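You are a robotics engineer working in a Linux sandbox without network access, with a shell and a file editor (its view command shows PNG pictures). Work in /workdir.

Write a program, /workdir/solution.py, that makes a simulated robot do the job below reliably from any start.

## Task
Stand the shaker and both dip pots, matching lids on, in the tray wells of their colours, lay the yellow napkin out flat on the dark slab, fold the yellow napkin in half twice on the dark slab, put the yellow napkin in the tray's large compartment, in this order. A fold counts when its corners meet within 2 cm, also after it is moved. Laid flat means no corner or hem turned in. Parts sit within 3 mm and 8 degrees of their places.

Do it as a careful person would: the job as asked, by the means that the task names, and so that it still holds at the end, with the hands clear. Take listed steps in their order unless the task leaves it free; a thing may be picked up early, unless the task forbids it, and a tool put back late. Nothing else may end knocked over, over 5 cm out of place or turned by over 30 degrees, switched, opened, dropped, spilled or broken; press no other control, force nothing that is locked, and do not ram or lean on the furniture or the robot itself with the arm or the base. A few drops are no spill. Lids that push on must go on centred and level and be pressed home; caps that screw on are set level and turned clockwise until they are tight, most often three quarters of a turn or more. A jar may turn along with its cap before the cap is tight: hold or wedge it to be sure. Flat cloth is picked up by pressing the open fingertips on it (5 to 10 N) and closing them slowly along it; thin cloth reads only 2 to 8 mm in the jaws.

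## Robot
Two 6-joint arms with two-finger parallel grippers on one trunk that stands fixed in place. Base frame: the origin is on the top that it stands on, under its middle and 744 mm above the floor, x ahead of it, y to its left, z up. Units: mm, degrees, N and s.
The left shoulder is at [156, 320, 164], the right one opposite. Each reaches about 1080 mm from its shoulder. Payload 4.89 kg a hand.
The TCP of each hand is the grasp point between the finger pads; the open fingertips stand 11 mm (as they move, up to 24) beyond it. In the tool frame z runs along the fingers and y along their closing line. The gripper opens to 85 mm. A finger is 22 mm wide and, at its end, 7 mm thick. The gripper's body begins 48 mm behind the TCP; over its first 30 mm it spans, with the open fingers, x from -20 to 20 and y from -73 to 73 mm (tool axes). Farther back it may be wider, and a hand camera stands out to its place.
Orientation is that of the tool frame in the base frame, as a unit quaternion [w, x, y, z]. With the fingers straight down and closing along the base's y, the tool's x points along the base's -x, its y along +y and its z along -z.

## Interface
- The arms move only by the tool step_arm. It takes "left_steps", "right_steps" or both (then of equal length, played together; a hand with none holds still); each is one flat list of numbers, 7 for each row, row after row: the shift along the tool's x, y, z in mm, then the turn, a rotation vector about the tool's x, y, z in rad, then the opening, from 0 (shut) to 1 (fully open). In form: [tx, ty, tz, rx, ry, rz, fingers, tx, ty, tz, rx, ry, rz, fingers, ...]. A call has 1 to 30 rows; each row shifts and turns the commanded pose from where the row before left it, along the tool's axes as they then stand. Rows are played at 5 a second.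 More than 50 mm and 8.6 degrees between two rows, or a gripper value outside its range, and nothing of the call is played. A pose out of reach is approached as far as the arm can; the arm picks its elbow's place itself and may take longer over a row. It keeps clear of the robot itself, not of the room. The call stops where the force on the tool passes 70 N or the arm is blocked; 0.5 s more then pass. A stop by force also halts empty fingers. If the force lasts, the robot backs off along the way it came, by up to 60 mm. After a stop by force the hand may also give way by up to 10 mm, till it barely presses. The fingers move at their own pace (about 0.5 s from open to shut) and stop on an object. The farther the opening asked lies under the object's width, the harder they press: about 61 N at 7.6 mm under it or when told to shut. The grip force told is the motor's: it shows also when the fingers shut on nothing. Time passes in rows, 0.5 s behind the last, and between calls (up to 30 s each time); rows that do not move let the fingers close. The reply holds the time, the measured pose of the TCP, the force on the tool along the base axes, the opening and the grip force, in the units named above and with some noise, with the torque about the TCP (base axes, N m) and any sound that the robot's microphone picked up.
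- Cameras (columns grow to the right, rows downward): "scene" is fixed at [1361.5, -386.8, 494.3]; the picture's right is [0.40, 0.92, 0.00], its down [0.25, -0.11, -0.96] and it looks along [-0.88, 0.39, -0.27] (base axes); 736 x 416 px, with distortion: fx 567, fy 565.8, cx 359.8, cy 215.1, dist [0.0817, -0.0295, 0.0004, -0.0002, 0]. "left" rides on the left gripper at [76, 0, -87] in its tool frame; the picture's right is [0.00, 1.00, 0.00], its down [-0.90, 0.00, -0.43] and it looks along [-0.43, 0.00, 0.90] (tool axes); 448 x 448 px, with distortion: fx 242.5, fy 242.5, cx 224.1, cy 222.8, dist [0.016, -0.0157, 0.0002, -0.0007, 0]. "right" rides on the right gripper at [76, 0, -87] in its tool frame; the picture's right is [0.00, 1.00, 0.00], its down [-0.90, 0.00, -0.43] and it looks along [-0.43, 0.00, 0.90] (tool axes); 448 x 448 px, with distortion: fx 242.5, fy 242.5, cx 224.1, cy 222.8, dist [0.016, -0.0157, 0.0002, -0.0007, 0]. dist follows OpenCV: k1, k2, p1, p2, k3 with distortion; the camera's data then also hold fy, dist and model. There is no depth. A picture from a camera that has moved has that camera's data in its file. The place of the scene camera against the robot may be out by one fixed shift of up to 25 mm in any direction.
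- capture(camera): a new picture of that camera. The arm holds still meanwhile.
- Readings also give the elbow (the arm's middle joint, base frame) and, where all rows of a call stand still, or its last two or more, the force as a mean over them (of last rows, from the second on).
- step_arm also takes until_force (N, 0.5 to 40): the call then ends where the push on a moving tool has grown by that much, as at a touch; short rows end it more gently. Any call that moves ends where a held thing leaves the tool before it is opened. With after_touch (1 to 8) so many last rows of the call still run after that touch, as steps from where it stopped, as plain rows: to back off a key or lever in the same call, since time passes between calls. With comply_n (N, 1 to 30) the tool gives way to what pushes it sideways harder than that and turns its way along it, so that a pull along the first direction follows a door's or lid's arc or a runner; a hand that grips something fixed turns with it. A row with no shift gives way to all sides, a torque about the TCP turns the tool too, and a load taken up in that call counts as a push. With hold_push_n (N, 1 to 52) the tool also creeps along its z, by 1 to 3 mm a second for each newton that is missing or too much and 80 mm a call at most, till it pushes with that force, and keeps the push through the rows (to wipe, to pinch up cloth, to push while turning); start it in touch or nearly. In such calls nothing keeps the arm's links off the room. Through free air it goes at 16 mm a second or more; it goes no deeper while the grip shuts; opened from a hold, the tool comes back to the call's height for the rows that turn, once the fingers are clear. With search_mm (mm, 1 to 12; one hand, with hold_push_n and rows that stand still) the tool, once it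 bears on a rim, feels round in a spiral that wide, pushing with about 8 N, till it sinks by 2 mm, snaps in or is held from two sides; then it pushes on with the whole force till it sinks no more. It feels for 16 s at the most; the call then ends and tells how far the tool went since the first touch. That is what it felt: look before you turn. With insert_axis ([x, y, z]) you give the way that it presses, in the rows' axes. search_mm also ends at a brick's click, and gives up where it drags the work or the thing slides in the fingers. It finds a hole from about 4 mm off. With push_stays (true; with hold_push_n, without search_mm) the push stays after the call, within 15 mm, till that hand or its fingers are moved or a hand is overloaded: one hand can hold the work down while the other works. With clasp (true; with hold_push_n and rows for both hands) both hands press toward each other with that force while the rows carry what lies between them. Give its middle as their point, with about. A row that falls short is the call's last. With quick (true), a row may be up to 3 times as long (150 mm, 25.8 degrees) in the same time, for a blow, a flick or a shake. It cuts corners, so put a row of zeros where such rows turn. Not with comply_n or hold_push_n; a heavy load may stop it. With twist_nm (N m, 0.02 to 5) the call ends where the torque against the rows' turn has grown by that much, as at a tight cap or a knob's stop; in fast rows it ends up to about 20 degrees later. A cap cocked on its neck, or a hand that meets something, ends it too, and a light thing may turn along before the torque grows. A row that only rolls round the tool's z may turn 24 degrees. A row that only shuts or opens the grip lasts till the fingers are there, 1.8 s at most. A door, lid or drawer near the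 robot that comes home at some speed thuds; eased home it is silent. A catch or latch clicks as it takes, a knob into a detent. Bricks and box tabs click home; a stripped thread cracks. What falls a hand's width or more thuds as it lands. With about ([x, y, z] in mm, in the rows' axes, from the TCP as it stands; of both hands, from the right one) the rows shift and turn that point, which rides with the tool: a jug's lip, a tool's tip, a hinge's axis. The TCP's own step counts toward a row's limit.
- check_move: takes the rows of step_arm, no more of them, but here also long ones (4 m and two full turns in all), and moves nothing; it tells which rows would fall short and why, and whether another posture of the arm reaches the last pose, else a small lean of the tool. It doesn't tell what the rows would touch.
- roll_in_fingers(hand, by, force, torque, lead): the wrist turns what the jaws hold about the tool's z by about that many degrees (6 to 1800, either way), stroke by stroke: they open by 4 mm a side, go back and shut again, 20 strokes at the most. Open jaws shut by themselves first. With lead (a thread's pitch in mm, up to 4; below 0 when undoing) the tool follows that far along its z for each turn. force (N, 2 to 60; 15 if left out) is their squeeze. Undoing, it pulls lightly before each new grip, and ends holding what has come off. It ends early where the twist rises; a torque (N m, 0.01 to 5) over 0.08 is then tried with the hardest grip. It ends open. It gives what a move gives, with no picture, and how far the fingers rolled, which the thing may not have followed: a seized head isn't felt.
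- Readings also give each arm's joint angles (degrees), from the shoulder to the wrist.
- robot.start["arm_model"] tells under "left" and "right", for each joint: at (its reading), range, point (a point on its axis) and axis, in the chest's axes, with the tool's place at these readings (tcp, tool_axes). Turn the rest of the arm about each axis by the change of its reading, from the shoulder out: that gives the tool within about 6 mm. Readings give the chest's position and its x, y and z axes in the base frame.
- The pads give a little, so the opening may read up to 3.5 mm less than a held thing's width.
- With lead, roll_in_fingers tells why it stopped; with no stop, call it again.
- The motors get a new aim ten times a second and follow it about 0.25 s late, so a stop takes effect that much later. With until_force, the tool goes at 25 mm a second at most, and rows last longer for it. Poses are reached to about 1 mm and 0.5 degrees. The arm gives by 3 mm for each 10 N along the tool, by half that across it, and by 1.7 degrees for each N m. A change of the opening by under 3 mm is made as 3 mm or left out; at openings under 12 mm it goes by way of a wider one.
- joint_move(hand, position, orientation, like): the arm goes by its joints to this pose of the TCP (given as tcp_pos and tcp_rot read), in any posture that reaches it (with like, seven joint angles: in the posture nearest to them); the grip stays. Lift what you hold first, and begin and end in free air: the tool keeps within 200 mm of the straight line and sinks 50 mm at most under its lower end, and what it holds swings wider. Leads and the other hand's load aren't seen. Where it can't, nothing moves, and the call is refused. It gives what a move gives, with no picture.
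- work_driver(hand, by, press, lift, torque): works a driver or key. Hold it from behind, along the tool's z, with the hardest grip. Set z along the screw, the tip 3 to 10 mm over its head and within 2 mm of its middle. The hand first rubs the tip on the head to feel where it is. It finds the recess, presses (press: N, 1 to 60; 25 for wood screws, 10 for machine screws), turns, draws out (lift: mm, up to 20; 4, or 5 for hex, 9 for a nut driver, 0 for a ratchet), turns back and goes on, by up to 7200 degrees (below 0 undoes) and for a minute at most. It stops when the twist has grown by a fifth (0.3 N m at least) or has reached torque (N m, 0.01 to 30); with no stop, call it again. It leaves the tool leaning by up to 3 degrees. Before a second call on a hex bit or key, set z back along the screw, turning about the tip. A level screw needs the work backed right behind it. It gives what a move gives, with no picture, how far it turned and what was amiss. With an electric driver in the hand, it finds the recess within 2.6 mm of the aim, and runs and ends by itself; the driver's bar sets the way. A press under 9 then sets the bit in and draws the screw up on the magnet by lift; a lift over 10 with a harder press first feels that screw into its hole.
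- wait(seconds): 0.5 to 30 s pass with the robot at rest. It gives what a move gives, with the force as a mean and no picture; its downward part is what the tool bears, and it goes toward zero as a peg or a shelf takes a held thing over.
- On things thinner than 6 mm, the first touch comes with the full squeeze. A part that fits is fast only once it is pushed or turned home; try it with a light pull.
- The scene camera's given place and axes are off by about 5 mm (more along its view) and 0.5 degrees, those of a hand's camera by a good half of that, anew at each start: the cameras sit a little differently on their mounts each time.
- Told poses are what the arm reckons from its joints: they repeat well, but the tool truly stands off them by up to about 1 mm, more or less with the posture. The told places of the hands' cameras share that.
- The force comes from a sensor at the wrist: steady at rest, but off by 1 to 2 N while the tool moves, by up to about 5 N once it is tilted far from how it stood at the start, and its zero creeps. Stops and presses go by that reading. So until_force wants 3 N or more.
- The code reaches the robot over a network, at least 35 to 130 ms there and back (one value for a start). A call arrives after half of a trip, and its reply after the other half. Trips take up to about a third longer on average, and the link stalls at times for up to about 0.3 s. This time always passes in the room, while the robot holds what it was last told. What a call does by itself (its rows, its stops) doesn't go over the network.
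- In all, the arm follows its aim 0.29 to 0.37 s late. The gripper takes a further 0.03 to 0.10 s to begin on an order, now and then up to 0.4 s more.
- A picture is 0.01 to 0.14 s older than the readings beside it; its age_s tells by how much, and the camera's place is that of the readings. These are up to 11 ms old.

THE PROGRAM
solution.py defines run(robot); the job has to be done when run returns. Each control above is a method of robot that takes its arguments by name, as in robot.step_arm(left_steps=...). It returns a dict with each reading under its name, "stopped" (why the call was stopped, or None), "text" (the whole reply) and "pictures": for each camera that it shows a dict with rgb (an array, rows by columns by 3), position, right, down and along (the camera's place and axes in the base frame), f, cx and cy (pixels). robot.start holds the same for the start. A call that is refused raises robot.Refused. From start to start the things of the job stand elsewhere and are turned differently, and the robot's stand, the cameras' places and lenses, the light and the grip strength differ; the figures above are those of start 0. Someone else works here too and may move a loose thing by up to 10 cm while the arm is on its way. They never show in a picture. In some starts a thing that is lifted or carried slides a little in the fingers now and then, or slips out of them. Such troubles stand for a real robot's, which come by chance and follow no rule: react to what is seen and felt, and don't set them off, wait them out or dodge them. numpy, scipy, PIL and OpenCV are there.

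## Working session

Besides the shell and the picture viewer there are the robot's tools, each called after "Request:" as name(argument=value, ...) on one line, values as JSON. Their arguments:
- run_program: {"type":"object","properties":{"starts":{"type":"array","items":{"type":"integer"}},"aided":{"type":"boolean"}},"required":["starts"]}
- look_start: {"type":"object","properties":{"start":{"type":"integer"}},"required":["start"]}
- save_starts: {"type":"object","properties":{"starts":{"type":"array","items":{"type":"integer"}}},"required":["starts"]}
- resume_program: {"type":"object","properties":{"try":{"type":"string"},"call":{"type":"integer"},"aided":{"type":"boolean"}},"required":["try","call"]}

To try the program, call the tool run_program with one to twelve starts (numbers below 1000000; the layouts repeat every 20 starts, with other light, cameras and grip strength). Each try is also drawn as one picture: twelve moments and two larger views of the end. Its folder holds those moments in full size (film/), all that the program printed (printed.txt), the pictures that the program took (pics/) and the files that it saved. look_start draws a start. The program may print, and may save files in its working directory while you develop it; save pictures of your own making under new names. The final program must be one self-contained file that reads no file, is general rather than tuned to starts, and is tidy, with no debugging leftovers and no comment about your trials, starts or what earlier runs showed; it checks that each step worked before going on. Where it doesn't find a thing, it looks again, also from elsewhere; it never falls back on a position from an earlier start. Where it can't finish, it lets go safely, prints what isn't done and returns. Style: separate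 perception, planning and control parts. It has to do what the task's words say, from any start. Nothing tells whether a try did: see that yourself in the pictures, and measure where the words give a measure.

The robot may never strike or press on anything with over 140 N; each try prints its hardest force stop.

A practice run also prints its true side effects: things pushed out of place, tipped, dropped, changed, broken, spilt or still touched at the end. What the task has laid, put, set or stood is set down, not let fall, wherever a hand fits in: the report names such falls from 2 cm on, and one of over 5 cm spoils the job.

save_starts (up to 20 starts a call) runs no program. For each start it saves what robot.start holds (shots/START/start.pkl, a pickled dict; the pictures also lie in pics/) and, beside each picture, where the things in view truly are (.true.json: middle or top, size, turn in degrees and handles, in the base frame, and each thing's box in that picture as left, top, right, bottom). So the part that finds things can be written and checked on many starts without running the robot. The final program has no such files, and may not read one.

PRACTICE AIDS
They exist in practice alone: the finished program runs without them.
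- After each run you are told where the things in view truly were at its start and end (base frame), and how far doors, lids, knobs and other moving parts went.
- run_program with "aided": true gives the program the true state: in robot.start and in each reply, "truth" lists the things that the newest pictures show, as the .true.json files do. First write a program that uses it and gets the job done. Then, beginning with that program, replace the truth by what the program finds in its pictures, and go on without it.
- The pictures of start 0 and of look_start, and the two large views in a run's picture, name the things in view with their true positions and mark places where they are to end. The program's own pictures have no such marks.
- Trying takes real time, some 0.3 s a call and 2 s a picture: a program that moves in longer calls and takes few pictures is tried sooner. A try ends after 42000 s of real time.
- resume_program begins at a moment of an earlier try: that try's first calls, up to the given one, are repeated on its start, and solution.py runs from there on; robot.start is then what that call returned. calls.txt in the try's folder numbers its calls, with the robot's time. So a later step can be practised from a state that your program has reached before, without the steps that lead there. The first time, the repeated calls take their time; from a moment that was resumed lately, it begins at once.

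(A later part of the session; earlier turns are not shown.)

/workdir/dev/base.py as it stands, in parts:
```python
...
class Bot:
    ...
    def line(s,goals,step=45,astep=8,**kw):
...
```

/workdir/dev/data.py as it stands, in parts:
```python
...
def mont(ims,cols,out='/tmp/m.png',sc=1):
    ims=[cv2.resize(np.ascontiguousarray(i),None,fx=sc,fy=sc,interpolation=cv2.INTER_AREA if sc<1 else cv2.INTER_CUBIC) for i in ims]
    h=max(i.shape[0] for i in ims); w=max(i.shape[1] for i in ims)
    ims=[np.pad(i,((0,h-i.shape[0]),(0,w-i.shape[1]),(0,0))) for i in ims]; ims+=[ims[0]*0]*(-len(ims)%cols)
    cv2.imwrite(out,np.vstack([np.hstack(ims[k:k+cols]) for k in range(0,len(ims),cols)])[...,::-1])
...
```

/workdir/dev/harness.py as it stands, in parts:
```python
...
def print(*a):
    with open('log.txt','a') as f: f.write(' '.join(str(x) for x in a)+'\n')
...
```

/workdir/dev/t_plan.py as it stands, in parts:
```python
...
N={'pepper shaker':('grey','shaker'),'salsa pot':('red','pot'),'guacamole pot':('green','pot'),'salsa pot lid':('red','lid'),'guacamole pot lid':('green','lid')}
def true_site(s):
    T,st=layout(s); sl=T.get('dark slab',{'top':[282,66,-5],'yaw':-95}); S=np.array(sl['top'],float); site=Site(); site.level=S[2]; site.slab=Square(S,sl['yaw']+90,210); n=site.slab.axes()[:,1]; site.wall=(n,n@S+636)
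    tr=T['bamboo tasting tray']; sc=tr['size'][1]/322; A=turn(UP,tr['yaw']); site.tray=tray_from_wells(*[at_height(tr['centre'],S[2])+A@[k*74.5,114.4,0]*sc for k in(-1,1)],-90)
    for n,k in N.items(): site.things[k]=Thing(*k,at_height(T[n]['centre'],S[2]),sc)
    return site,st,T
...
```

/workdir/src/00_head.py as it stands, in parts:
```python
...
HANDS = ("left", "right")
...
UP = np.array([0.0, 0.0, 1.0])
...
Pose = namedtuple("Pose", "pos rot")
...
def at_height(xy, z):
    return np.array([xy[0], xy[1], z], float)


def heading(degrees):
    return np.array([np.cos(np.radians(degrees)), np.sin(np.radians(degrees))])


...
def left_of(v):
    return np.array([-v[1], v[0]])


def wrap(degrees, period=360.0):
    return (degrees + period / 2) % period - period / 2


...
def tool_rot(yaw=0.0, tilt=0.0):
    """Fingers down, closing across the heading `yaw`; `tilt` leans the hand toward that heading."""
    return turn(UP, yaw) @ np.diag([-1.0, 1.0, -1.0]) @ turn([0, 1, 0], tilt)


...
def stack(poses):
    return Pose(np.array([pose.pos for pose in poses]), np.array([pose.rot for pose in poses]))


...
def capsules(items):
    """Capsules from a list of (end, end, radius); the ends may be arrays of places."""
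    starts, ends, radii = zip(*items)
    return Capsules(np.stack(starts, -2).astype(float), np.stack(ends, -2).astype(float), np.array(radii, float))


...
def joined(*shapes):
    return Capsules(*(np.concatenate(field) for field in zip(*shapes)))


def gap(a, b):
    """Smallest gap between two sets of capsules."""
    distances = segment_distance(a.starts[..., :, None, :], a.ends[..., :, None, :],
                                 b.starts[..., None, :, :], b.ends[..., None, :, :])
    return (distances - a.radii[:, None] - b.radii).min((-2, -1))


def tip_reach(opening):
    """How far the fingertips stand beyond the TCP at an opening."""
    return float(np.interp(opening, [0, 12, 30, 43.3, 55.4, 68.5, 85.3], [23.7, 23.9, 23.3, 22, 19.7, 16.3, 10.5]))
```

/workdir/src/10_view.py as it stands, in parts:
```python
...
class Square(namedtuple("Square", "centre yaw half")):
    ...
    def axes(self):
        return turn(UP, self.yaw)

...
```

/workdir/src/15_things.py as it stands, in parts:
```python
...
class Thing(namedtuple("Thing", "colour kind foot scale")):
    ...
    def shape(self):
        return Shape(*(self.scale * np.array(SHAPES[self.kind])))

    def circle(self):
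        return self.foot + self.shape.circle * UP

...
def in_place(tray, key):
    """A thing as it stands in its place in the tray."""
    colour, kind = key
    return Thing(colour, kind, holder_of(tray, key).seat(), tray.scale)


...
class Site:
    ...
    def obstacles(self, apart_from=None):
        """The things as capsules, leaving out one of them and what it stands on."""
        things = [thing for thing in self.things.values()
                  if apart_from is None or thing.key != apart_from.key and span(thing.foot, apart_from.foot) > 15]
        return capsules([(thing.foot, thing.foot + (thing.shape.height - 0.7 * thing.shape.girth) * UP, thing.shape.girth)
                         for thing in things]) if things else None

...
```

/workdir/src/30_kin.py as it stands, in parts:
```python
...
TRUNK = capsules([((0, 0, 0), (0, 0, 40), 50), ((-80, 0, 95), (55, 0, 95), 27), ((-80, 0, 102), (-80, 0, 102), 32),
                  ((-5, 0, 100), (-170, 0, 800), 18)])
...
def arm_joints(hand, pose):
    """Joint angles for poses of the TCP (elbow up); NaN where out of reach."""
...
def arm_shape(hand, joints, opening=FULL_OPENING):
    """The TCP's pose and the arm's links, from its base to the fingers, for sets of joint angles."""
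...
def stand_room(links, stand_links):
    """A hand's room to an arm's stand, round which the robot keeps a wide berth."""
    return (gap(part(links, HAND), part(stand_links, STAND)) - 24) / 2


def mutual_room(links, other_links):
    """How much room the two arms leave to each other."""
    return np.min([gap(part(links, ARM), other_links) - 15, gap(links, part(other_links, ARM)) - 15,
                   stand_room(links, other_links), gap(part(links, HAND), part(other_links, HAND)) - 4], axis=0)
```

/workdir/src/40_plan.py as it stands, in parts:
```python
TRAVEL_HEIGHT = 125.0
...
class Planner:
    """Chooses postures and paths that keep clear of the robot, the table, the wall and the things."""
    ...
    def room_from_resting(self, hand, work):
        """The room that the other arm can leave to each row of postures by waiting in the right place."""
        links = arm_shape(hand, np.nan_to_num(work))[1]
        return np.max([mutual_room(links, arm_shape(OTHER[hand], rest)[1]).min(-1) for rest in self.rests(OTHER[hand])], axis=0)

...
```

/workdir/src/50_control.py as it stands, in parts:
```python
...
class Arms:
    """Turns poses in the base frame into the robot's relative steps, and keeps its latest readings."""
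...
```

```bash
cd /workdir && cat dev/cl.py dev/t_plan.py dev/t_nap.py dev/data.py; ls runs | tail -40
```

```text
# cloth experiment helpers
def project(pic,P):
    d=np.asarray(P,float)-pic['position']
    z=d@pic['along']; x=d@pic['right']/z; y=d@pic['down']/z
    k1,k2,p1,p2,k3=pic['dist']; r2=np.minimum(x*x+y*y,2.2); g=1+k1*r2+k2*r2*r2
    u=x*g+2*p1*x*y+p2*(r2+2*x*x); v=y*g+p1*(r2+2*y*y)+2*p2*x*y
    return np.stack([np.where(z>1,u*pic['f']+pic['cx'],-1e4),np.where(z>1,v*pic['fy']+pic['cy'],-1e4)],-1)
def ortho(pic,c,z,half=240,res=1.0):
    a=np.arange(-half,half,res)
    X,Y=np.meshgrid(c[0]+a,c[1]+a,indexing='ij')
    uv=project(pic,np.stack([X,Y,np.full_like(X,z)],-1)).astype(np.float32)
    return cv2.remap(np.asarray(pic['rgb']),uv[...,0],uv[...,1],cv2.INTER_LINEAR)
class X:
    def __init__(s,robot,S=None):
        s.r=robot; s.a=Arms(robot)
        t=robot.truth.get('dark slab'); s.S=np.array(t['top'] if S is None else S,float); s.z=s.S[2]
    def park(s,h): return Pose(np.array([420,400*(1 if h=='left' else -1),300.]),tool_rot(0))
    def top(s,name):
        a=s.a
        a.move({h:shifted(a.aim[h],[0,0,max(0,120-a.aim[h].pos[2])]) for h in HANDS})
        a.move({'left':(s.park('left'),85),'right':(Pose(np.array([s.S[0]+60,s.S[1],380]),tool_rot(0,20)),85)})
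        pic=a.picture('right'); im=ortho(pic,s.S,s.z); t=s.r.truth['yellow napkin']; C=np.array(t['own_corners'])
        s.im=im.copy()
        for c in C: cv2.circle(im,(int(c[1]-s.S[1]+240),int(c[0]-s.S[0]+240)),3,(255,0,0),1)
        save(name,im); print(name,C.tolist(),'top',t['top_z'],'open',t['lies_open'],{k:v for k,v in t.items() if k not in('name','centre','corners','own_corners','top_z','lies_open','box')})
        return C[:,:2]
    def mask(s):
        im=cv2.GaussianBlur(s.im,(0,0),1).astype(float); y=((im[...,0]+im[...,1])/2-im[...,2])/(im.sum(-1)/3+10)
        lab,n=ndimage.label(y>0.45); return ndimage.binary_fill_holes(lab==1+np.argmax(np.bincount(lab[80:-80,80:-80].ravel())[1:]))
    def contour(s):
        c=max(cv2.findContours(s.mask().astype(np.uint8),cv2.RETR_EXTERNAL,cv2.CHAIN_APPROX_NONE)[0],key=len)[:,0,::-1]
        return c+s.S[:2]-240.
    def at(s,xy,up,rot,w=0):
        drop=11*abs(rot[2,0])+(w/2+7)*abs(rot[2,1])
        return Pose(at_height(xy,s.z+up+drop)-tip_reach(w)*rot[:,2],rot)
    def pinch(s,G,w0=38,f=5,tag='',up=7):
        a=s.a
        a.move({h:(s.at(xy,45,R,w0),w0) for h,(xy,R) in G.items()},{h:s.at(xy,up,R,w0) for h,(xy,R) in G.items()},step=30)
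        for h in G: a.touch(h,up+6)
        Z=[round(float(a.pose(h).pos[2]-s.at(*G[h][:1],0,G[h][1],w0).pos[2]),1) for h in G]
        P={h:shifted(a.aim[h],[0,0,-f*0.36]) for h in G}
        a.play({h:[(P[h],w0)]*2+[(shifted(P[h],-P[h].rot[:,2]*(tip_reach(0)-tip_reach(w0))*t),0) for t in(.9,1)] for h in G}); F=[round(float(a.force(h)[2]),1) for h in G]
        a.move({h:shifted(a.aim[h],[0,0,12]) for h in G})
        print('pinch',tag,[(h[0],a.width(h),a.readings[h+'_grip_force']) for h in G],F,Z)
        return [a.width(h) for h in G]
    def taut(s,most=40):
        a=s.a; v=unit((a.aim['left'].pos-a.aim['right'].pos)*[1,1,0]); d0=span(a.aim['left'].pos,a.aim['right'].pos)
        st=a.glide({'left':shifted(a.aim['left'],v*most/2),'right':shifted(a.aim['right'],-v*most/2)},step=2,until_force=3)
        print('taut',round(d0),round(span(a.aim['left'].pos,a.aim['right'].pos)),bool(st),a.force('left'),a.force('right'),a.width('left'),a.width('right'))
        tip=lambda h:a.aim[h].pos+23.7*a.aim[h].rot[:,2]
        return span(tip('left'),tip('right'))-6
    def inside(s,P):
        m=s.mask(); i=np.clip(np.round(np.asarray(P)-s.S[:2]+240).astype(int),0,479); return m[i[...,0],i[...,1]]
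    def yaws(s,h,stations,other=None):
        """best of the two hand turns for a list of (xy, up, yaw)"""
        best=[]
        for flip in(0,180):
            q=arm_joints(h,stack([s.at(xy,up,tool_rot(y+flip)) for xy,up,y in stations]))
            best.append((arm_room(h,q,38).min()-1000*(abs(np.diff(q[:,5])).max(initial=0)>170)-0.2*abs(q[0,5]),flip))
        return max(best)[1]
    def turn_to(s,G):
        """joint-space transit"""
        a=s.a; Q={h:(a.joints(h),arm_joints(h,P)) for h,P in G.items()}
        n=int(max(abs(q1-q0).max() for q0,q1 in Q.values())/3.5)+2
        paths={}
        for h,(q0,q1) in Q.items():
            P=arm_shape(h,np.linspace(q0,q1,n+1)[1:])[0]; paths[h]=[Pose(p,r) for p,r in zip(*P)]
        idx=list(range(1,n,2))+[n-1]
        a.move(*[{h:paths[h][i] for h in G} for i in idx],step=49)
def refpts(C):
    a=np.array([353+276j,160-44j]); q=C[[1,3],0]+1j*C[[1,3],1]; r=(q[1]-q[0])/(a[1]-a[0]); r/=abs(r)
    f=lambda z:(lambda w:np.array([w.real,w.imag]))(q[0]+r*(z-a[0]))
    return f(179+260j),f(365+160j)
def lay(x,pos,rot,d,travel,hang,end_up=4,shallow=70,dip=30,lean=0,end_lean=0,step=20):
    """pos: end xy per hand; d: direction of travel"""
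    a=x.a
    def st(back,up,l):
        for ls in sorted(itertools.product(np.arange(l,-11,-5),repeat=len(pos)),key=lambda v:-sum(v)):
            out={h:x.at(pos[h]-d*back,up,leaned(rot[h],d,ll)) for h,ll in zip(pos,ls)}
            ok=True
            for dz in(0,100):
                q={h:arm_joints(h,shifted(out[h],[0,0,dz]-out[h].rot[:,2]*dz*.3)) if h in pos else a.joints(h) for h in HANDS}
                ok=ok and all(arm_room(h,q[h],14,arm_shape(OTHER[h],q[OTHER[h]],14)[1])>3 for h in pos)
            if ok: break
        if l: print('lean',[int(v) for v in ls])
        return out
    a.move(st(travel,hang+20,lean),step=30); a.wait(1); a.picture('scene')
    a.move(st(travel-10,hang+2,lean),st(travel-10-shallow,hang-dip,lean),st(25,22,end_lean),st(0,end_up,end_lean),step=step)
def unpinch(x,pos,R,d,f=3,w=38,drag=28):
    a=x.a
    if f:
        for h in pos: a.touch(h,10)
        a.play({h:[(a.aim[h],0)]*3+[(shifted(a.aim[h],np.append(d*drag*t,0)),w) for t in np.arange(1,7)/6] for h in pos},hold_push_n=f)
    else: a.grip({h:w for h in pos})
    a.move({h:shifted(a.aim[h],[0,0,40]) for h in pos},step=20)
def flatten1(x,side=320):
    a=x.a; C=x.top('t0'); F2,F0=refpts(C); S=x.S[:2]
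    ur=unit(F2-C[2]); c=left_of(ur); pr=C[2]+c*(10+19)+ur*18
    u=unit(F2-C[1]); pl=C[1]+u*15+left_of(u)*27
    D=side-33-30
    yl=bearing(u); yr=bearing(ur); dl=wrap(270-bearing(u)); dr=wrap(90-bearing(ur))
    el=S+[-115,D/2]; er=S+[-115,-D/2]
    yl+=x.yaws('left',[(pl,0,yl),(S+[0,D/2],300,yl+dl),(el,0,yl+dl)]); yr+=x.yaws('right',[(pr,0,yr),(S+[0,-D/2],300,yr+dr),(er,0,yr+dr)])
    x.turn_to({'right':x.at(pr,120,tool_rot(yr))})
    if not 0.6<x.pinch({'right':(pr,tool_rot(yr))},tag='c2')[0]<2.6: raise Trouble('c2')
    p2=F2+unit(C[3]-F2)*80; Rr=leaned(tool_rot(yr+dr),unit(p2-pl),15)
    a.move({'right':x.at(pr,35,tool_rot(yr))},{'right':x.at(p2,55,Rr)},step=25)
    x.turn_to({'left':x.at(pl,120,tool_rot(yl))}); a.picture('left'); c1=np.array(x.r.truth['yellow napkin']['own_corners'][1][:2]); pl=pl+c1-C[1]
    if x.pinch({'left':(pl,tool_rot(yl))},tag='c1')[0]<0.6: raise Trouble('c1')
    a.move({'left':x.at(pl,150,tool_rot(yl)),'right':x.at(p2,150,Rr)},step=30)
    R={'left':tool_rot(yl+dl),'right':tool_rot(yr+dr)}
    a.move({'left':x.at(S+[60,D/2],340,R['left']),'right':x.at(S+[60,-D/2],340,R['right'])},step=30)
    D=x.taut(60); end={'left':S+[-105,D/2],'right':S+[-105,-D/2]}; d=np.array([-1.,0])
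    lay(x,end,R,d,330,side-46)
    unpinch(x,end,R,d,f=0)
def relay(x,sg,name,f=3,**kw):
    a=x.a; S=x.S[:2]; Q=fitquad(x.contour())
    if 'mock' in os.getcwd(): Q=S+np.array([[160,160],[160,-160],[-160,160],[-160,-160.]])
    hem=Q[np.argsort(-sg*Q[:,0])[:2]]; cl,cr=hem[np.argsort(-hem[:,1])]
    v=unit(cl-cr); d=sg*np.array([v[1],-v[0]]); pos={}
    for h,c,i in(('left',cl,-v),('right',cr,v)):
        opts=sorted(itertools.product(range(0,50,2),repeat=2),key=lambda o:o[0]+o[1])
        for o in opts:
            p=c+i*(14+o[0])-d*(27+o[1])
            if 'mock' in os.getcwd() or x.inside([p+i*j+d*k for j in(-12,12) for k in(-26,25)]).all(): break
        pos[h]=p; print('offset',h,o)
    y=bearing(v); D=span(*pos.values()); e=np.array([sg,0.]); mid=S+[15+sg*115,0]
    Y={h:x.yaws(h,[(pos[h],0,y),(mid+[0,k*D/2],0,90)]) for h,k in(('left',1),('right',-1))}
    x.turn_to({h:x.at(pos[h],120,tool_rot(y+Y[h])) for h in pos})
    if min(x.pinch({h:(pos[h],tool_rot(y+Y[h])) for h in pos},tag=name))<0.6:
        a.grip({h:38 for h in pos}); x.top(name); return
    R={h:tool_rot(90+Y[h]) for h in pos}
    a.move({h:x.at(mid-e*80+[0,k*D/2],200,R[h]) for h,k in(('left',1),('right',-1))},step=30)
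    D=x.taut(60); end={h:mid+[0,k*D/2] for h,k in(('left',1),('right',-1))}
    lay(x,end,R,e,310,275,lean=20 if sg>0 else 0,**kw)
    unpinch(x,end,R,e,f=f); x.top(name)
def stretch(x,name,f=3,inset=32,out=34):
    a=x.a; Q=fitquad(x.contour())
    if 'mock' in os.getcwd(): Q=x.S[:2]+np.array([[160,160],[160,-160],[-160,-160],[-160,160.]])
    for i in(0,1):
        pair=Q[[i,i+2]]; cl,cr=pair[np.argsort(-pair[:,1])]; v=unit(cl-cr); G={}
        for h,c,o in(('left',cl,v),('right',cr,-v)):
            p=c-o*inset
            for _ in range(20):
                if x.inside([p+o*10+left_of(o)*k for k in(-9,9)]).all() or 'mock' in os.getcwd(): break
                p=p-o*3
            y=bearing(o)+90; G[h]=(p,tool_rot(y+x.yaws(h,[(p,0,y)])),o)
        x.turn_to({h:x.at(p,100,R) for h,(p,R,o) in G.items()})
        a.move({h:(x.at(p,6,R),0) for h,(p,R,o) in G.items()},step=30)
        for h in G: a.touch(h,12)
        a.play({h:[(a.aim[h],0)]*3+[(shifted(a.aim[h],np.append(o*out*t,0)),0) for t in np.arange(1,9)/8] for h,(p,R,o) in G.items()},hold_push_n=f)
        a.move({h:shifted(a.aim[h],[0,0,100]) for h in G})
    x.top(name)
def meet(x):
    C=np.array(x.r.truth['yellow napkin']['own_corners']); print('dist',{(i,j):int(np.linalg.norm(C[i]-C[j])) for i in range(4) for j in range(i) if np.linalg.norm(C[i]-C[j])<100})
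def let_go(x,hands,d):
    a=x.a; a.grip({h:14 for h in hands}); a.move({h:shifted(a.aim[h],-30*a.aim[h].rot[:,2]) for h in hands},{h:shifted(a.aim[h],-30*a.aim[h].rot[:,2]+[0,0,40]) for h in hands},step=12)
def fold1(x,name,swing=75,end_lean=35,**kw):
    a=x.a; S=x.S[:2]; Q=fitquad(x.contour())
    if 'mock' in os.getcwd(): Q=x.S[:2]+np.array([[160,160],[160,-160],[-160,-160],[-160,160.]])
    M=(Q+np.roll(Q,1,0))/2; ml,mr=M[np.argmax(M[:,1])],M[np.argmin(M[:,1])]; v=unit(ml-mr); y=bearing(v); print('sides',np.linalg.norm(Q-np.roll(Q,1,0),axis=1).round())
    pos={'left':ml-v*14,'right':mr+v*14}; D=span(*pos.values()); c=S+[25,0]; v2=heading(90-swing); d=left_of(v2)
    K={'left':1,'right':-1}; Y={h:x.yaws(h,[(pos[h],0,y),(c+v2*K[h]*D/2,0,90-swing)]) for h in pos}
    x.turn_to({h:x.at(pos[h],120,tool_rot(y+Y[h])) for h in pos})
    if min(x.pinch({h:(pos[h],tool_rot(y+Y[h])) for h in pos},tag=name))<0.6: raise Trouble('fold1 pinch')
    a.move({h:x.at(pos[h],180,tool_rot(y+Y[h])) for h in pos},step=20); D=x.taut(30)
    m=(ml+mr)/2
    a.move(*[{h:x.at(m+(c-m)*t+heading(y+(90-swing-y)*t)*K[h]*D/2,180,tool_rot(y+(90-swing-y)*t+Y[h])) for h in pos} for t in np.arange(1,13)/12])
    end={h:c+d*85+v2*K[h]*D/2 for h in pos}
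    lay(x,end,{h:tool_rot(90-swing+Y[h]) for h in pos},d,210,141,end_up=6,shallow=60,end_lean=end_lean,step=12,**kw)
    let_go(x,pos,d); x.top(name); meet(x)
def fold2(x,name,variants,end_lean=35):
    a=x.a; S=x.S[:2]
    for n,(inset,w0,f) in enumerate(variants):
        Q=fitquad(x.contour()); C=np.array(x.r.truth['yellow napkin']['own_corners'])[:,:2]
        if 'mock' in os.getcwd(): Q=x.S[:2]+np.array([[160,80],[160,-80],[-160,-80],[-160,80.]])
        M=(Q+np.roll(Q,1,0))/2; L=np.linalg.norm(Q-np.roll(Q,1,0),axis=1); M=M[np.argsort(-L)[:2]]; ml,mr=M[np.argsort(-M[:,1])]; v=unit(ml-mr); y=bearing(v)
        op='left' if span(C.mean(0),ml)<span(C.mean(0),mr) else 'right'; K={'left':1,'right':-1}
        pos={'left':ml-v*(inset if op=='left' else 22),'right':mr+v*(inset if op=='right' else 22)}
        def rot(h,y): return tool_rot(y+(180 if h=='left' else 0),0 if h==op else -25)
        x.turn_to({h:x.at(pos[h]+v*K[h]*60,100,rot(h,y)) for h in pos})
        w=x.pinch({op:(pos[op],rot(op,y))},w0,f,tag=name+str((op,inset,w0,f)))[0]
        if w>2.5 or 'mock' in os.getcwd(): break
        a.move({op:x.at(pos[op],5,rot(op,y))}); unpinch(x,{op:0},None,v*0,f=3,w=w0,drag=0); x.top(name+'_%d'%n)
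    else: raise Trouble('no two layers')
    o=OTHER[op]; x.pinch({o:(pos[o],rot(o,y))},w0,5,tag='closed side')
    a.move({h:x.at(pos[h],180,rot(h,y)) for h in pos},step=20); D=x.taut(20); d=-left_of(v); c=(ml+mr)/2
    end={h:c+d*70+v*K[h]*D/2 for h in pos}
    lay(x,end,{h:rot(h,y) for h in pos},d,210,160-w0/2,end_up=7,shallow=60,end_lean=end_lean,step=12)
    let_go(x,pos,d); x.top(name); meet(x); return d
def carry(x,name,d,w0=44,edge=-5,f=5,end_lean=35):
    a=x.a; S=x.S[:2]; Q=fitquad(x.contour()); M=(Q+np.roll(Q,1,0))/2; i=np.argmax(M@d); d=unit(M[i]-M.mean(0)); p=M[i]-d*(edge+w0/2)
    if 'mock' in os.getcwd(): p=S
    y=bearing(d)+90; y+=x.yaws('left',[(p,0,y)]); R=tool_rot(y); a.move({'right':x.park('right')})
    x.turn_to({'left':x.at(p,100,R)}); x.pinch({'left':(p,R)},w0,f,tag=name+str((w0,edge,f)),up=14)
    a.move({'left':x.at(p,100,R)},step=20)
    lay(x,{'left':S+d*70},{'left':R},d,200,160-w0/2,end_up=7,shallow=50,end_lean=end_lean,step=12)
    let_go(x,['left'],d); x.top(name); meet(x)
def fitquad(P):
    """rough: min area rect then edge lines"""
    box=cv2.boxPoints(cv2.minAreaRect(P.astype(np.float32))).astype(float); 
    if np.cross(np.append(box[1]-box[0],0),np.append(box[2]-box[1],0))[2]<0: box=box[::-1]
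    for it in range(3):
        L=[]
        for i in range(4):
            p,q=box[i],box[(i+1)%4]; u=unit(q-p); l=np.linalg.norm(q-p); t=(P-p)@u; n=(P-p)@left_of(u)
            sel=(t>0.08*l)&(t<0.92*l)&(abs(n)<[45,15,8][it])
            vx,vy,x0,y0=cv2.fitLine(P[sel].astype(np.float32),cv2.DIST_L1,0,.01,.01).ravel(); L.append((np.array([x0,y0]),np.array([vx,vy])))
        box=np.array([L[i][0]+L[i][1]*np.linalg.solve(np.c_[L[i][1],-L[i-1][1]],L[i-1][0]-L[i][0])[0] for i in range(4)])
    return box
import sys,time; sys.path.insert(0,'dev'); from data import *; from lay import layout
G=src(); globals().update(G)
N={'pepper shaker':('grey','shaker'),'salsa pot':('red','pot'),'guacamole pot':('green','pot'),'salsa pot lid':('red','lid'),'guacamole pot lid':('green','lid')}
def true_site(s):
    T,st=layout(s); sl=T.get('dark slab',{'top':[282,66,-5],'yaw':-95}); S=np.array(sl['top'],float); site=Site(); site.level=S[2]; site.slab=Square(S,sl['yaw']+90,210); n=site.slab.axes()[:,1]; site.wall=(n,n@S+636)
    tr=T['bamboo tasting tray']; sc=tr['size'][1]/322; A=turn(UP,tr['yaw']); site.tray=tray_from_wells(*[at_height(tr['centre'],S[2])+A@[k*74.5,114.4,0]*sc for k in(-1,1)],-90)
    for n,k in N.items(): site.things[k]=Thing(*k,at_height(T[n]['centre'],S[2]),sc)
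    return site,st,T
if __name__=='__main__':
  for s in range(20):
    site,st,T=true_site(s); pl=Planner(site); J={h:np.delete(st[h+'_joint angles'],2) for h in HANDS}; o=[]; t0=time.time()
    f=lambda p:'%s%d'%(p[0][0],round(np.degrees(np.arccos(min(1,-p[1][2,2]))))) if p else 'NONE'
    for k in N.values():
        th=site.things[k]; goal=(site.things[k[0],'pot'] if k[1]=='lid' else site.tray.wells[k[0]]).seat(); p=pl.transfer(th,goal,J)
        sp=site.slab.centre+site.slab.axes()@[120,-120,0]
        o.append(f(p) if p else f(pl.transfer(th,sp,J))+'>'+f(pl.transfer(th._replace(foot=sp),goal,J))); site.things[k]=th._replace(foot=goal)
    print(s,*o,'%.1fs'%(time.time()-t0),len(pl.rests('left')))
from t_meas import *
def draw(v,grid,nap,T=None,text='',sc=0.5):
    im=np.nan_to_num(v.colours(grid)).clip(0,255).astype(np.uint8); px=lambda p:tuple(int(round(x)) for x in (np.asarray(p)[:2]-grid[0,0,:2])[::-1])
    if nap:
        for p in nap.outline[::2]: im[px(p)[::-1]]=(0,255,255)
        for e in nap.edges(50):
            cv2.line(im,px(e.start),px(e.end),(0,0,255),2)
            for p,s in zip(e[:2],e.square): 
                if s: cv2.circle(im,px(p),7,(0,255,0),2)
    if T:
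        for c in T['own_corners']: cv2.circle(im,px(c),3,(255,0,0),-1)
    return label(cv2.resize(im,None,fx=sc,fy=sc,interpolation=cv2.INTER_AREA),text)
if __name__=='__main__':
    ims=[]
    for d in('runs/013_start5','runs/013_start29','runs/017_start78','runs/012_start5','runs/016_start5'):
        for c in caps(d) if os.path.exists(d) else []:
            if c['cam']=='right' and c['pic']['position'][2]>430:
                S=c['truth']['dark slab']; sl=Square(np.array(S['top']),S['yaw'],210); v=View(c['pic']); v=View(c['pic'],white=table_white([v],sl)); grid=level_grid(S['top'],260,1,S['top'][2]+2)
                nap=find_napkin([v],grid,sl.beyond(grid)>20); ims.append(draw(v,grid,nap,c['truth']['yellow napkin'],'%s %s'%(c['n'],nap and np.linalg.norm(np.diff(nap.corners()[[0,1,2,3,0]],axis=0),axis=1).round().astype(int)),0.45))
    mont(ims[:21],7)
    for d in sorted(glob.glob('runs/021_*')):
        s,C,view=state(d,G); T={}; o=[]
        for c in C[:12]: T.update(c['truth'])
        for c in C[:12]:
            v=view(c); g=lambda P:(lambda t:t[...,1]-t[...,2])(tone(cv2.GaussianBlur(v.colours(P),(5,5),1)))
            n=g(level_grid(T['yellow napkin']['centre'],150,1,s.centre[2])); w=g(level_grid(T['bamboo tasting tray']['centre'],110,1,s.centre[2]+6))
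            if np.isfinite(n).mean()>.95 and np.isfinite(w).mean()>.6:
                f=np.sort(np.nan_to_num(n),axis=None)[-9000]; o.append('%s %.2f: %.2f %.2f'%(c['cam'][0],f,*np.nanpercentile(w,[50,90])/f))
        print(d[-3:],' | '.join(o[::2]))
import pickle,glob,re,numpy as np,cv2,sys,os
def caps(d):
    tags={int(m[1]):m[2] for m in re.finditer(r'^tag (\d+) (.*)$',open(d+'/log.txt').read(),re.M)}
    out=[]
    for f in sorted(glob.glob(d+'/cap*.pk')):
        c=pickle.load(open(f,'rb')); c['n']=int(f[-6:-3]); c['tag']=tags.get(c['n'],''); out.append(c)
    return out
def src():
    G={}; exec(compile(''.join(open(f).read() for f in sorted(glob.glob('/workdir/src/*.py'))),'src','exec'),G); return G
def mont(ims,cols,out='/tmp/m.png',sc=1):
    ims=[cv2.resize(np.ascontiguousarray(i),None,fx=sc,fy=sc,interpolation=cv2.INTER_AREA if sc<1 else cv2.INTER_CUBIC) for i in ims]
    h=max(i.shape[0] for i in ims); w=max(i.shape[1] for i in ims)
    ims=[np.pad(i,((0,h-i.shape[0]),(0,w-i.shape[1]),(0,0))) for i in ims]; ims+=[ims[0]*0]*(-len(ims)%cols)
    cv2.imwrite(out,np.vstack([np.hstack(ims[k:k+cols]) for k in range(0,len(ims),cols)])[...,::-1])
def label(im,t):
    im=np.ascontiguousarray(im).copy(); cv2.putText(im,str(t),(3,16),0,0.55,(0,255,255),1); return im
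if __name__=='__main__':
    C=caps(sys.argv[1]); sel=eval(sys.argv[4]) if len(sys.argv)>4 else range(999)
    mont([label(c['pic']['rgb'],'%d %s %s'%(c['n'],c['cam'][0],c['tag'])) for c in C if c['n'] in sel],int(sys.argv[2]),sc=float(sys.argv[3]))
def views(d,G,cal=None):
    cal=cal or pickle.load(open('/workdir/dev/cal.pk','rb'))[d]; s=G['Square'](*cal[:3]); m=cal[3]; C=caps(d); T={}
    W={h:G['table_white']([G['View'](c['pic'],m[h]) for c in C if c['cam']==h and c['tag']=='cal'],s) for h in m}
    for c in C:
        T.update(c['truth']); h=c['cam']; p=c['pic']
        if 'left_joint angles' in c['read']:
            L={k:G['arm_shape'](k,np.delete(c['read'][k+'_joint angles'],2))[1] for k in m}; parts=[G['part'](L[h],G['ARM']),L[G['OTHER'][h]]]
        else:
            R=np.stack([p['right'],p['down'],p['along']],-1)@np.array([[0,1,0],[-.9026,0,-.4305],[-.4305,0,.9026]])
            parts=[G['part'](G['arm_shape'](h,G['arm_joints'](h,G['Pose'](p['position']-R@[76,0,-87],R)))[1],G['ARM'])]
        c['v']=G['View'](p,m[h],W[h],G['joined'](*parts,G['TRUNK']))
    return s,C,T
def state(d,G):
    """slab, mounts, whites of a run (from eyes.pk or recomputed), and the caps with views"""
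    C=caps(d)
    if os.path.exists(d+'/eyes.pk'): s,m,W=pickle.load(open(d+'/eyes.pk','rb')); s=G['Square'](*s)
    else:
        P=[(c['cam'],c['pic']) for c in C[1:9]]; s,m=G['calibrate'](P,G['find_slab'](G['View'](C[0]['pic'])))
        W={h:G['table_white']([G['View'](p,m[h]) for k,p in P if k==h],s) for h in m}; pickle.dump((tuple(s),m,W),open(d+'/eyes.pk','wb'))
    def view(c):
        h=c['cam']; L={k:G['arm_shape'](k,np.delete(c['read'][k+'_joint angles'],2))[1] for k in m}
        return G['View'](c['pic'],m[h],W[h],G['joined'](G['part'](L[h],G['ARM']),L[G['OTHER'][h]],G['TRUNK']))
    return s,C,view
012_start49
012_start69
012_start89
012_start9
013_start29
013_start5
013_start53
013_start78
014_start5
015_start53
016_start5
017_start78
018_start0
018_start10
018_start11
018_start12
018_start14
018_start16
018_start19
018_start2
018_start3
018_start6
018_start7
018_start8
019_start0
019_start10
019_start5
020_start5
021_start300
021_start301
021_start302
021_start303
021_start304
021_start306
021_start308
021_start310
021_start314
021_start316
021_start318
021_start319
```

View /workdir/start0/pics/000_scene.png

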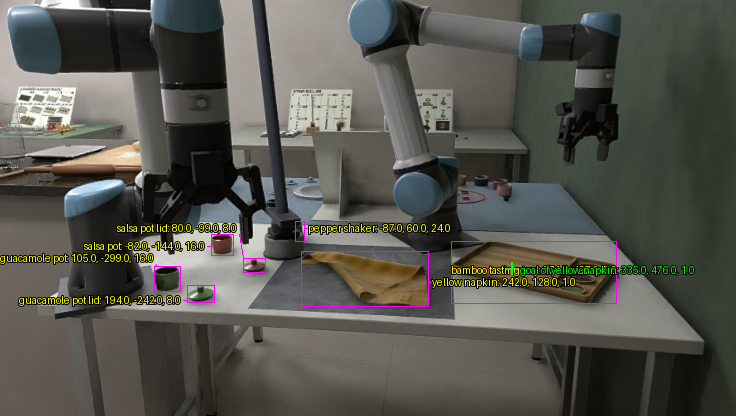

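```bash
cd /workdir && cat dev/lay.py dev/t_meas.py | head -60; python3 dev/t_nap.py | head -3
```

```text
import json,pickle,numpy as np
def layout(s):
    T={}
    for c in('scene','left','right'): T.update({t['name']:t for t in json.load(open(f'/workdir/shots/{s%20}/pics/000_{c}.true.json'))['things']})
    return T,pickle.load(open(f'/workdir/shots/{s%20}/start.pkl','rb'))
if __name__=='__main__':
    for s in range(20):
        T,st=layout(s); f=lambda n:'%d,%d'%tuple(T[n].get('centre',T[n].get('top'))[:2]) if n in T else '-'
        print(s,'slab',f('dark slab'),T.get('dark slab',{}).get('yaw'),'tray',f('bamboo tasting tray'),T['bamboo tasting tray']['yaw'],T['bamboo tasting tray']['size'][1],'|',*[f(n) for n in('pepper shaker','salsa pot','salsa pot lid','guacamole pot','guacamole pot lid')])
import sys; sys.path.insert(0,'dev')
from data import *
G=src(); globals().update({k:v for k,v in G.items() if k[0]!='_'})
N={'pepper shaker':('grey','shaker'),'salsa pot':('red','pot'),'guacamole pot':('green','pot'),'salsa pot lid':('red','lid'),'guacamole pot lid':('green','lid')}
def true_things(T):
    tr=T['bamboo tasting tray']; sc=tr['size'][1]/322; A=turn(UP,tr['yaw']); z=tr['foot_top_z'][0]
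    out=[Thing(*k,at_height(T[n]['centre'],T[n]['foot_top_z'][0]),sc) for n,k in N.items() if n in T]
    out+=[Thing(c,'well',at_height(tr['centre']+A@[k*74.5,114.4,0]*sc,z),sc) for c,k in(('grey',0),('red',-1),('green',1))]
    return [t for t in out if not any(span(t.foot,o.foot)<10 and o.foot[2]>t.foot[2] for o in out)]
if __name__=='__main__':
  for d in sys.argv[1:]:
    s,C,view=state(d,G); T={}; print(d,s)
    for c in C:
        T.update(c['truth'])
        if 'bamboo tasting tray' not in T: continue
        cam=Camera(c['pic'])
        for t in true_things(T):
            px=cam.pixels(t.circle())
            if abs(px[0]-224)<12 and 150<px[1]<215 and np.linalg.norm(cam.origin-t.circle())<400:
                v=view(c); grid=level_grid(t.foot,59,1.2,t.circle()[2]); near=np.linalg.norm(grid-t.circle(),axis=-1)<14
                (ce,score),=peaks(circle_scores([v],grid,t.shape.radius,t.colour,[1.0])*near,grid,1,1); r=t.shape.radius; ce,share=centre_of_rings(v,ce,r)
                inner,rim=np.nan_to_num(v.colours(ce+r*np.array([0.7,0.93])[:,None,None]*spokes(36)).max(-1),nan=1.0)+1
                ray=ce-v.origin; u=unit(ray[:2]); e=(ce-t.circle())[:2]
                print(c['n'],c['cam'][0],*t.key,'obl %.2f sc %.2f sh %.2f r %.3f hol %.2f  e %.1f %.1f'%(np.hypot(*ray[:2])/-ray[2],score,share,r/t.shape.radius,np.median(inner/rim),e@u,e@left_of(u)),'' if measure_thing(v,t) else 'FAIL')
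300 r 0.82: 0.48 0.54
301 r 1.20: 0.39 0.44
302 r 1.23: 0.36 0.41
```

View /tmp/m.png

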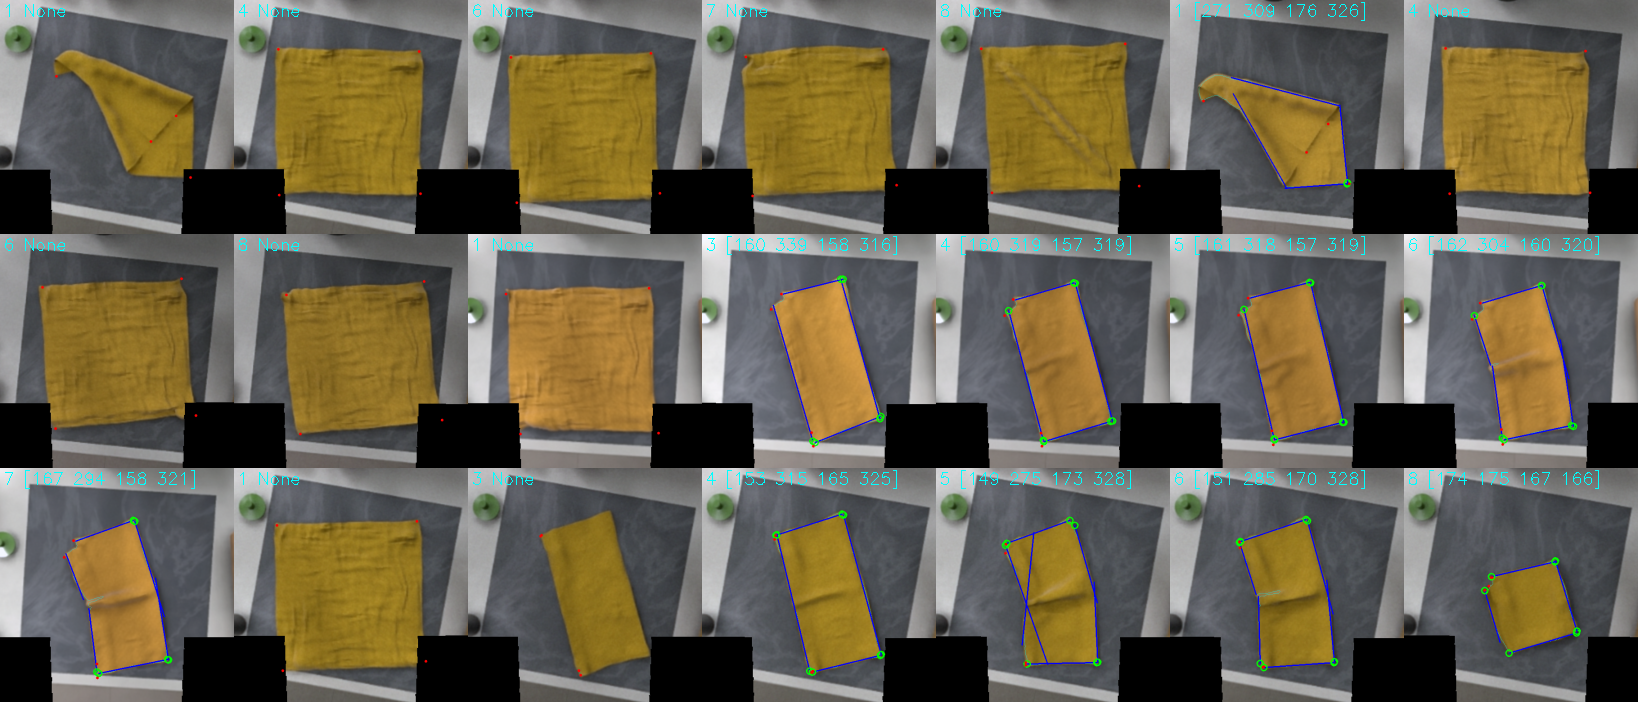

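```bash
cd /workdir && cat > src/45_drape.py <<'EOF'


# ======================================================================================
# Planning: cloth
# ======================================================================================

# Cloth is moved in one way only: it is pinched up by one hand or two, lifted till it hangs,
# and laid down again in a forward sweep. The fingers close along the forward heading, `yaw`.
Grasp = namedtuple("Grasp", "middle yaw half")  # two hands stand `half` to either side of the middle; 0 for one hand
Lay = namedtuple("Lay", "end yaw cost")  # where the middle ends up, and how much worse that is than the best choice
Hold = namedtuple("Hold", "side turn tilt")  # one hand's side (1 is left), and its orientation against the heading

# `hang` is the cloth's length under the fingertips, `lift` the height at which it starts to travel, `cruise`
# the height at which it arrives, `run` the sweep's length and `leans` the choice of leans at the sweep's two ends.
Manner = namedtuple("Manner", "opening hang lift cruise run leans")


class Drape(namedtuple("Drape", "grasp lay manner lean holds")):
    """One move of the cloth."""

    REACH, LIFT, SWING, SWEEP, LEAVE = np.s_[:3], np.s_[3:5], np.s_[5:13], np.s_[13:19], np.s_[19:]

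    def stances(self):
        """The way of the fingertips, as rows of x, y, z, yaw, half and forward lean."""
        grasp, lay, manner, (early, late) = self[:4]
        forward, hover = at_height(heading(lay.yaw), 0), TRAVEL_HEIGHT + 20

        def over_grasp(up, spread=0.0):
            return [*grasp.middle + up * UP, grasp.yaw, grasp.half + spread * (grasp.half > 0), 0]

        def before_end(back, up, lean):
            return [*lay.end - back * forward + up * UP, grasp.yaw + wrap(lay.yaw - grasp.yaw), grasp.half, lean]

        return np.array([
            over_grasp(hover, 15), over_grasp(45), over_grasp(7),
            over_grasp(20), over_grasp(manner.lift),
            *np.linspace(over_grasp(manner.lift), before_end(manner.run, manner.cruise, early), 9)[1:],
            before_end(manner.run, manner.hang + 20, early), before_end(manner.run - 10, manner.hang + 2, early),
            *np.linspace(before_end(manner.run - 72, manner.hang - 30, early), before_end(25, 22, late), 3),
            before_end(0, 5, late),
            before_end(-0.5 * late, 30, late), before_end(-0.5 * late, hover, 0)])

    def poses(self, hold, opening=0.0):
        """A hand's poses at all stances. A tilted finger bears with its corner, and is set off by as much."""
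        stances = self.stances()
        rots = Rotation.from_euler("ZY", stances[:, [3, 5]], degrees=True).as_matrix() @ tool_rot(hold.turn, hold.tilt)
        aside = hold.side * stances[:, 4] - 8 * np.sign(hold.turn * hold.tilt)
        tips = stances[:, :3] + np.c_[(aside * heading(stances[:, 3] + 90)).T, abs(rots[:, 2, :2]) @ [11, 7]]
        return Pose(tips - tip_reach(opening) * rots[..., 2], rots)

    def stations(self, phase, opening=0.0):
        """The stations of a phase for `Arms.glide`."""
        ways = [[(Pose(*pose), opening) for pose in zip(*self.poses(hold, opening))][phase] for hold in self.holds.values()]
        return [dict(zip(self.holds, station)) for station in zip(*ways)]

    def sheet(self):
        """The hanging cloth on its way, as upright capsules."""
        stances = self.stances()[self.SWING.start + 1:self.SWEEP.stop]
        width = max(self.grasp.half + 10, 80) * np.c_[heading(stances[:, 3] + 90).T, np.zeros(len(stances))]
        drop = np.minimum(stances[:, 2:3] - self.lay.end[2], self.manner.hang) * UP
        return capsules([(stances[:, :3] + t * width, stances[:, :3] + t * width - drop, 6) for t in np.linspace(-1, 1, 9)])


class ClothPlanner:
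    """Chooses where cloth is laid, and with which hands in which postures."""

    TILTS = (0, 15, -15, 30, -30)
    ENOUGH = 16.0

    def __init__(self, planner):
        self.planner, self.site = planner, planner.site

    def drape(self, grasps, lays, manner):
        """The best move that takes one of the grasps to one of the lays; None if there is none."""
        options = [(lay.cost + 0.04 * abs(wrap(lay.yaw - grasp.yaw)) + 6 * rank, Drape(grasp, lay, manner, lean, None))
                   for grasp, lay, (rank, lean) in itertools.product(grasps, lays, enumerate(manner.leans))
                   if not grasp.half or abs(wrap(lay.yaw - grasp.yaw)) < 125]
        things = self.site.obstacles()
        best, most = None, -np.inf
        for cost, drape in sorted(options, key=lambda option: option[0]):
            if most > self.ENOUGH - cost - 8:
                break
            if gap(drape.sheet(), TRUNK if things is None else joined(TRUNK, things)).min() > 0:
                for hands in (HANDS, HANDS[::-1]):
                    worth, holds = self._pair(drape, *hands) if drape.grasp.half else self._single(drape, hands[0])
                    if worth - cost > most:
                        best, most = drape._replace(holds=holds), worth - cost
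        return best

    def _holds(self, drape, hand, side):
        """The holds with which a hand gets through a move on its own, each with its postures and its room."""
        holds = [Hold(side, *way) for way in itertools.product((90, -90), self.TILTS)]
        postures = arm_joints(hand, stack([drape.poses(hold) for hold in holds]))
        rooms = self.planner.room(hand, postures, drape.manner.opening, things=self.site.obstacles()).min(-1)
        smooth = abs(np.diff(postures, axis=1)).max((1, 2)) < 100
        return [option for option, usable in zip(zip(holds, postures, rooms), smooth & (rooms > 1)) if usable]

    def _best(self, options):
        """Of (room, holds) pairs, the worth and the holds of the best one."""
        rated = [(min(room, self.ENOUGH) - sum((hold.tilt / 10) ** 2 for hold in holds.values()), holds)
                 for room, holds in options if room > 1]
        return max(rated, key=lambda option: option[0], default=(-np.inf, None))

    def _single(self, drape, hand):
        return self._best((min(room, self.planner.room_from_resting(hand, postures)), {hand: hold})
                          for hold, postures, room in self._holds(drape, hand, 0))

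    def _pair(self, drape, *hands):
        sides = [[(hold, arm_shape(hand, postures, drape.manner.opening)[1], room)
                  for hold, postures, room in self._holds(drape, hand, side)] for hand, side in zip(hands, (1, -1))]
        pairs = (zip(*pair) for pair in itertools.product(*sides))
        return self._best((min(*rooms, mutual_room(*links).min(), stand_room(*links[::-1]).min()), dict(zip(hands, holds)))
                          for holds, links, rooms in pairs)
EOF
cat > dev/t_drape.py <<'EOF'
from t_plan import *
def fin(site):
    for k in N.values(): site.things[k]=in_place(site.tray,k)
def f(d):
    if not d: return '-'
    return '%d%s%s'%(wrap(d.lay.yaw-site.slab.yaw),'+'*int(d.lay.cost>0),''.join('' if not h.tilt else k[0]+str(abs(h.tilt)//15) for k,h in d.holds.items()))+('' if d.lean==d.manner.leans[0] else '^')
side=322
if __name__=='__main__':
  for s in range(20):
    site,st,T=true_site(s); fin(site); cp=ClothPlanner(Planner(site)); sl=site.slab; ah=sl.axes()[:,0]; H=lambda y:at_height(heading(y),0); t0=time.time()
    SP=Manner(38,side-46,80,side+20,side,((0,0),(20,0),(-20,0)))
    lays=[Lay(sl.centre+off*ah+118*H(sl.yaw+q+sk),sl.yaw+q+sk,c) for q in(0,90,180,270) for sk,off,c in((0,12,0),(0,35,3),(10,15,5),(-10,15,5))]
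    c=sl.centre+12*ah
    o=[f(cp.drape([Grasp(c+134*H(sl.yaw+q),sl.yaw+q,147)],lays,SP)) for q in(0,90,180,-90)]
    FO=Manner(38,141,180,180,210,((0,35),(0,20)))
    lays=[Lay(sl.centre+25*ah+70*H(sl.yaw+q),sl.yaw+q,0) for q in range(0,360,30)]
    o+=['|']+[f(cp.drape([Grasp(c,sl.yaw+q+k,147) for k in(0,180)],lays,FO)) for q in(0,90)]
    o+=['|']+[f(cp.drape([Grasp(sl.centre+25*ah,sl.yaw+q+k,66) for k in(0,180)],lays,FO)) for q in(0,90)]
    co=site.tray.compartment; CA=Manner(44,138,215,215,175,((0,35),(0,20)))
    lays=[Lay(co.centre+65*H(co.yaw+q),co.yaw+q,0) for q in(0,90,180,270)]
    o+=['|']+[f(cp.drape([Grasp(sl.centre+25*ah+60*H(sl.yaw+q),sl.yaw+q,0)],lays,CA)) for q in(0,90,180,-90)]
    print(s,'%d,%d,%d'%(*sl.centre[:2],sl.yaw),*o,'%.0fs'%(time.time()-t0))
EOF
python3 dev/t_drape.py
```

```text
0 222,125,-32 0r1^ - - - | 30l1r1 60l1 | 30l1r1 60r2^ | -26 153 153 -26l1 6s
1 284,98,-2 0 90l1 -180l1 -90+r1 | 0 -90l1 | 0l1r1 -90r1l1 | -77l2^ - -77l2^ -77l2^ 2s
2 269,64,-11 90l1 90l1 -180r1l1 -90l1r2 | 0 60l1 | 0l1r1 60l1r1 | -79l2^ - - -79l2^ 2s
3 300,54,-3 0 90l1 -180l1 -90r1 | 0 -90 | 0l1r1 60l1r1 | -7l1 -7l1 -97 -97 2s
4 307,65,-6 0 90l1 -180l1 -90r1 | 0 -90l1 | 0l1r1 -90r1l1 | - - -22 157r2^ 1s
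5 318,6,-10 0 90 -180 -90 | 0 90 | 0l1r1 60l1r1 | - - - - 2s
6 340,89,-6 0 90l1 -180l1 -90l1r2 | 0 90r1 | 0l1r1 -90r1l1 | 5l1 5l1 -84 -84 2s
7 324,-70,2 0l2 90l1 -180r1l1 -90r1 | 0l1 90 | 0l1r1 60l1r1 | -5r1 -5l1 - - 2s
8 298,112,-2 0l1 90l2r1 -180l2 -90r1^ | 0 60l1 | 0l1r1 -90r1l1 | -14l1 -14l2 -104 -104 4s
9 313,25,-6 0 90 -180 -90 | 0 90r1 | 0l1r1 60l1r1 | 84l1^ -95l1 -95l1 -95l1 2s
10 268,3,-9 0+ 90 -180 -90r1 | 0 90r1 | 0l1r1 60l1r1 | -100l1 79l1^ -100l1 -100l1 3s
11 282,66,-5 0+ 90l1 -180l1 -90r1 | 0 -90l1 | 0l1r1 -90r1l1 | -1l1^ - - -1l1^ 2s
12 312,144,-2 0l1 90r2l1 -180l2 -90r1^ | 0l1 -90l1 | 0l1r1 -90r1l1 | 34l2 34l2 124l1^ 34l2 3s
13 303,20,-3 0 90 -180 -90 | 0 90r1 | 0l1r1 60l1r1 | -97 82^ -97 -97 2s
14 331,31,-6 0 90 -180 -90 | 0 90 | 0l1r1 60l1r1 | -28l1 -118l2 -118l2 -118l2 2s
15 302,-7,6 0l2 90 -180l1 -90 | 0l1 90r1 | 30l1r1 60l1r1 | - - - - 2s
16 261,-138,-3 -10+l2 90r2l1^ - - | 0l1r1 60r1 | 120r1l1 120r1l1 | 94r2 94r2 -85r1 -85r1 8s
17 324,117,-3 0l1 90l2r1 -180l1 -180l1 | 0 -90l1 | 0l1r1 -90r1l1 | - - - - 2s
18 318,12,-3 0 90 -180 -90 | 0 90 | 0l1r1 60l1r1 | 6 6 -83 -83 2s
19 306,-3,-6 0 90 -180 -90 | 0 90r1 | 0l1r1 60l1r1 | 12l1 12l1 -77 -77 2s
```

```bash
cd /workdir && cat > dev/t_map.py <<'EOF'
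from t_plan import *
def plot(site,sc=0.25):
    im=np.full((int(800*sc),int(1400*sc),3),255,np.uint8); px=lambda p:(int((p[1]+700)*sc),int((p[0]+180)*sc))
    def sq(s,c): cv2.polylines(im,[np.array([px(s.centre+s.axes()@[a*s.half,b*s.half,0]) for a,b in((1,1),(1,-1),(-1,-1),(-1,1))])],True,c,1,cv2.LINE_AA)
    sq(site.slab,(0,0,0)); sq(site.tray.compartment,(200,120,0))
    for c,w in site.tray.wells.items(): cv2.circle(im,px(w.foot),int(30*sc),{'red':(255,0,0),'grey':(90,90,90),'green':(0,160,0)}[c],-1)
    for p,r in(((0,0),50),((60,420),72),((60,-420),72)): cv2.circle(im,px(p),int(r*sc),(0,0,255),1)
    n,d=site.wall; cv2.line(im,px(n[:2]*d+900*left_of(n)),px(n[:2]*d-900*left_of(n)),(0,150,0),1); cv2.rectangle(im,(0,0),(im.shape[1]-1,im.shape[0]-1),(180,180,180))
    return im,px
if __name__=='__main__':
    ims=[]
    for s in range(20):
        im,px=plot(true_site(s)[0],0.2); cv2.putText(im,str(s),(3,16),0,0.55,(0,0,0),1); ims.append(im)
    mont(ims,5)
EOF
python3 dev/t_map.py
```

```text
(no output)
```

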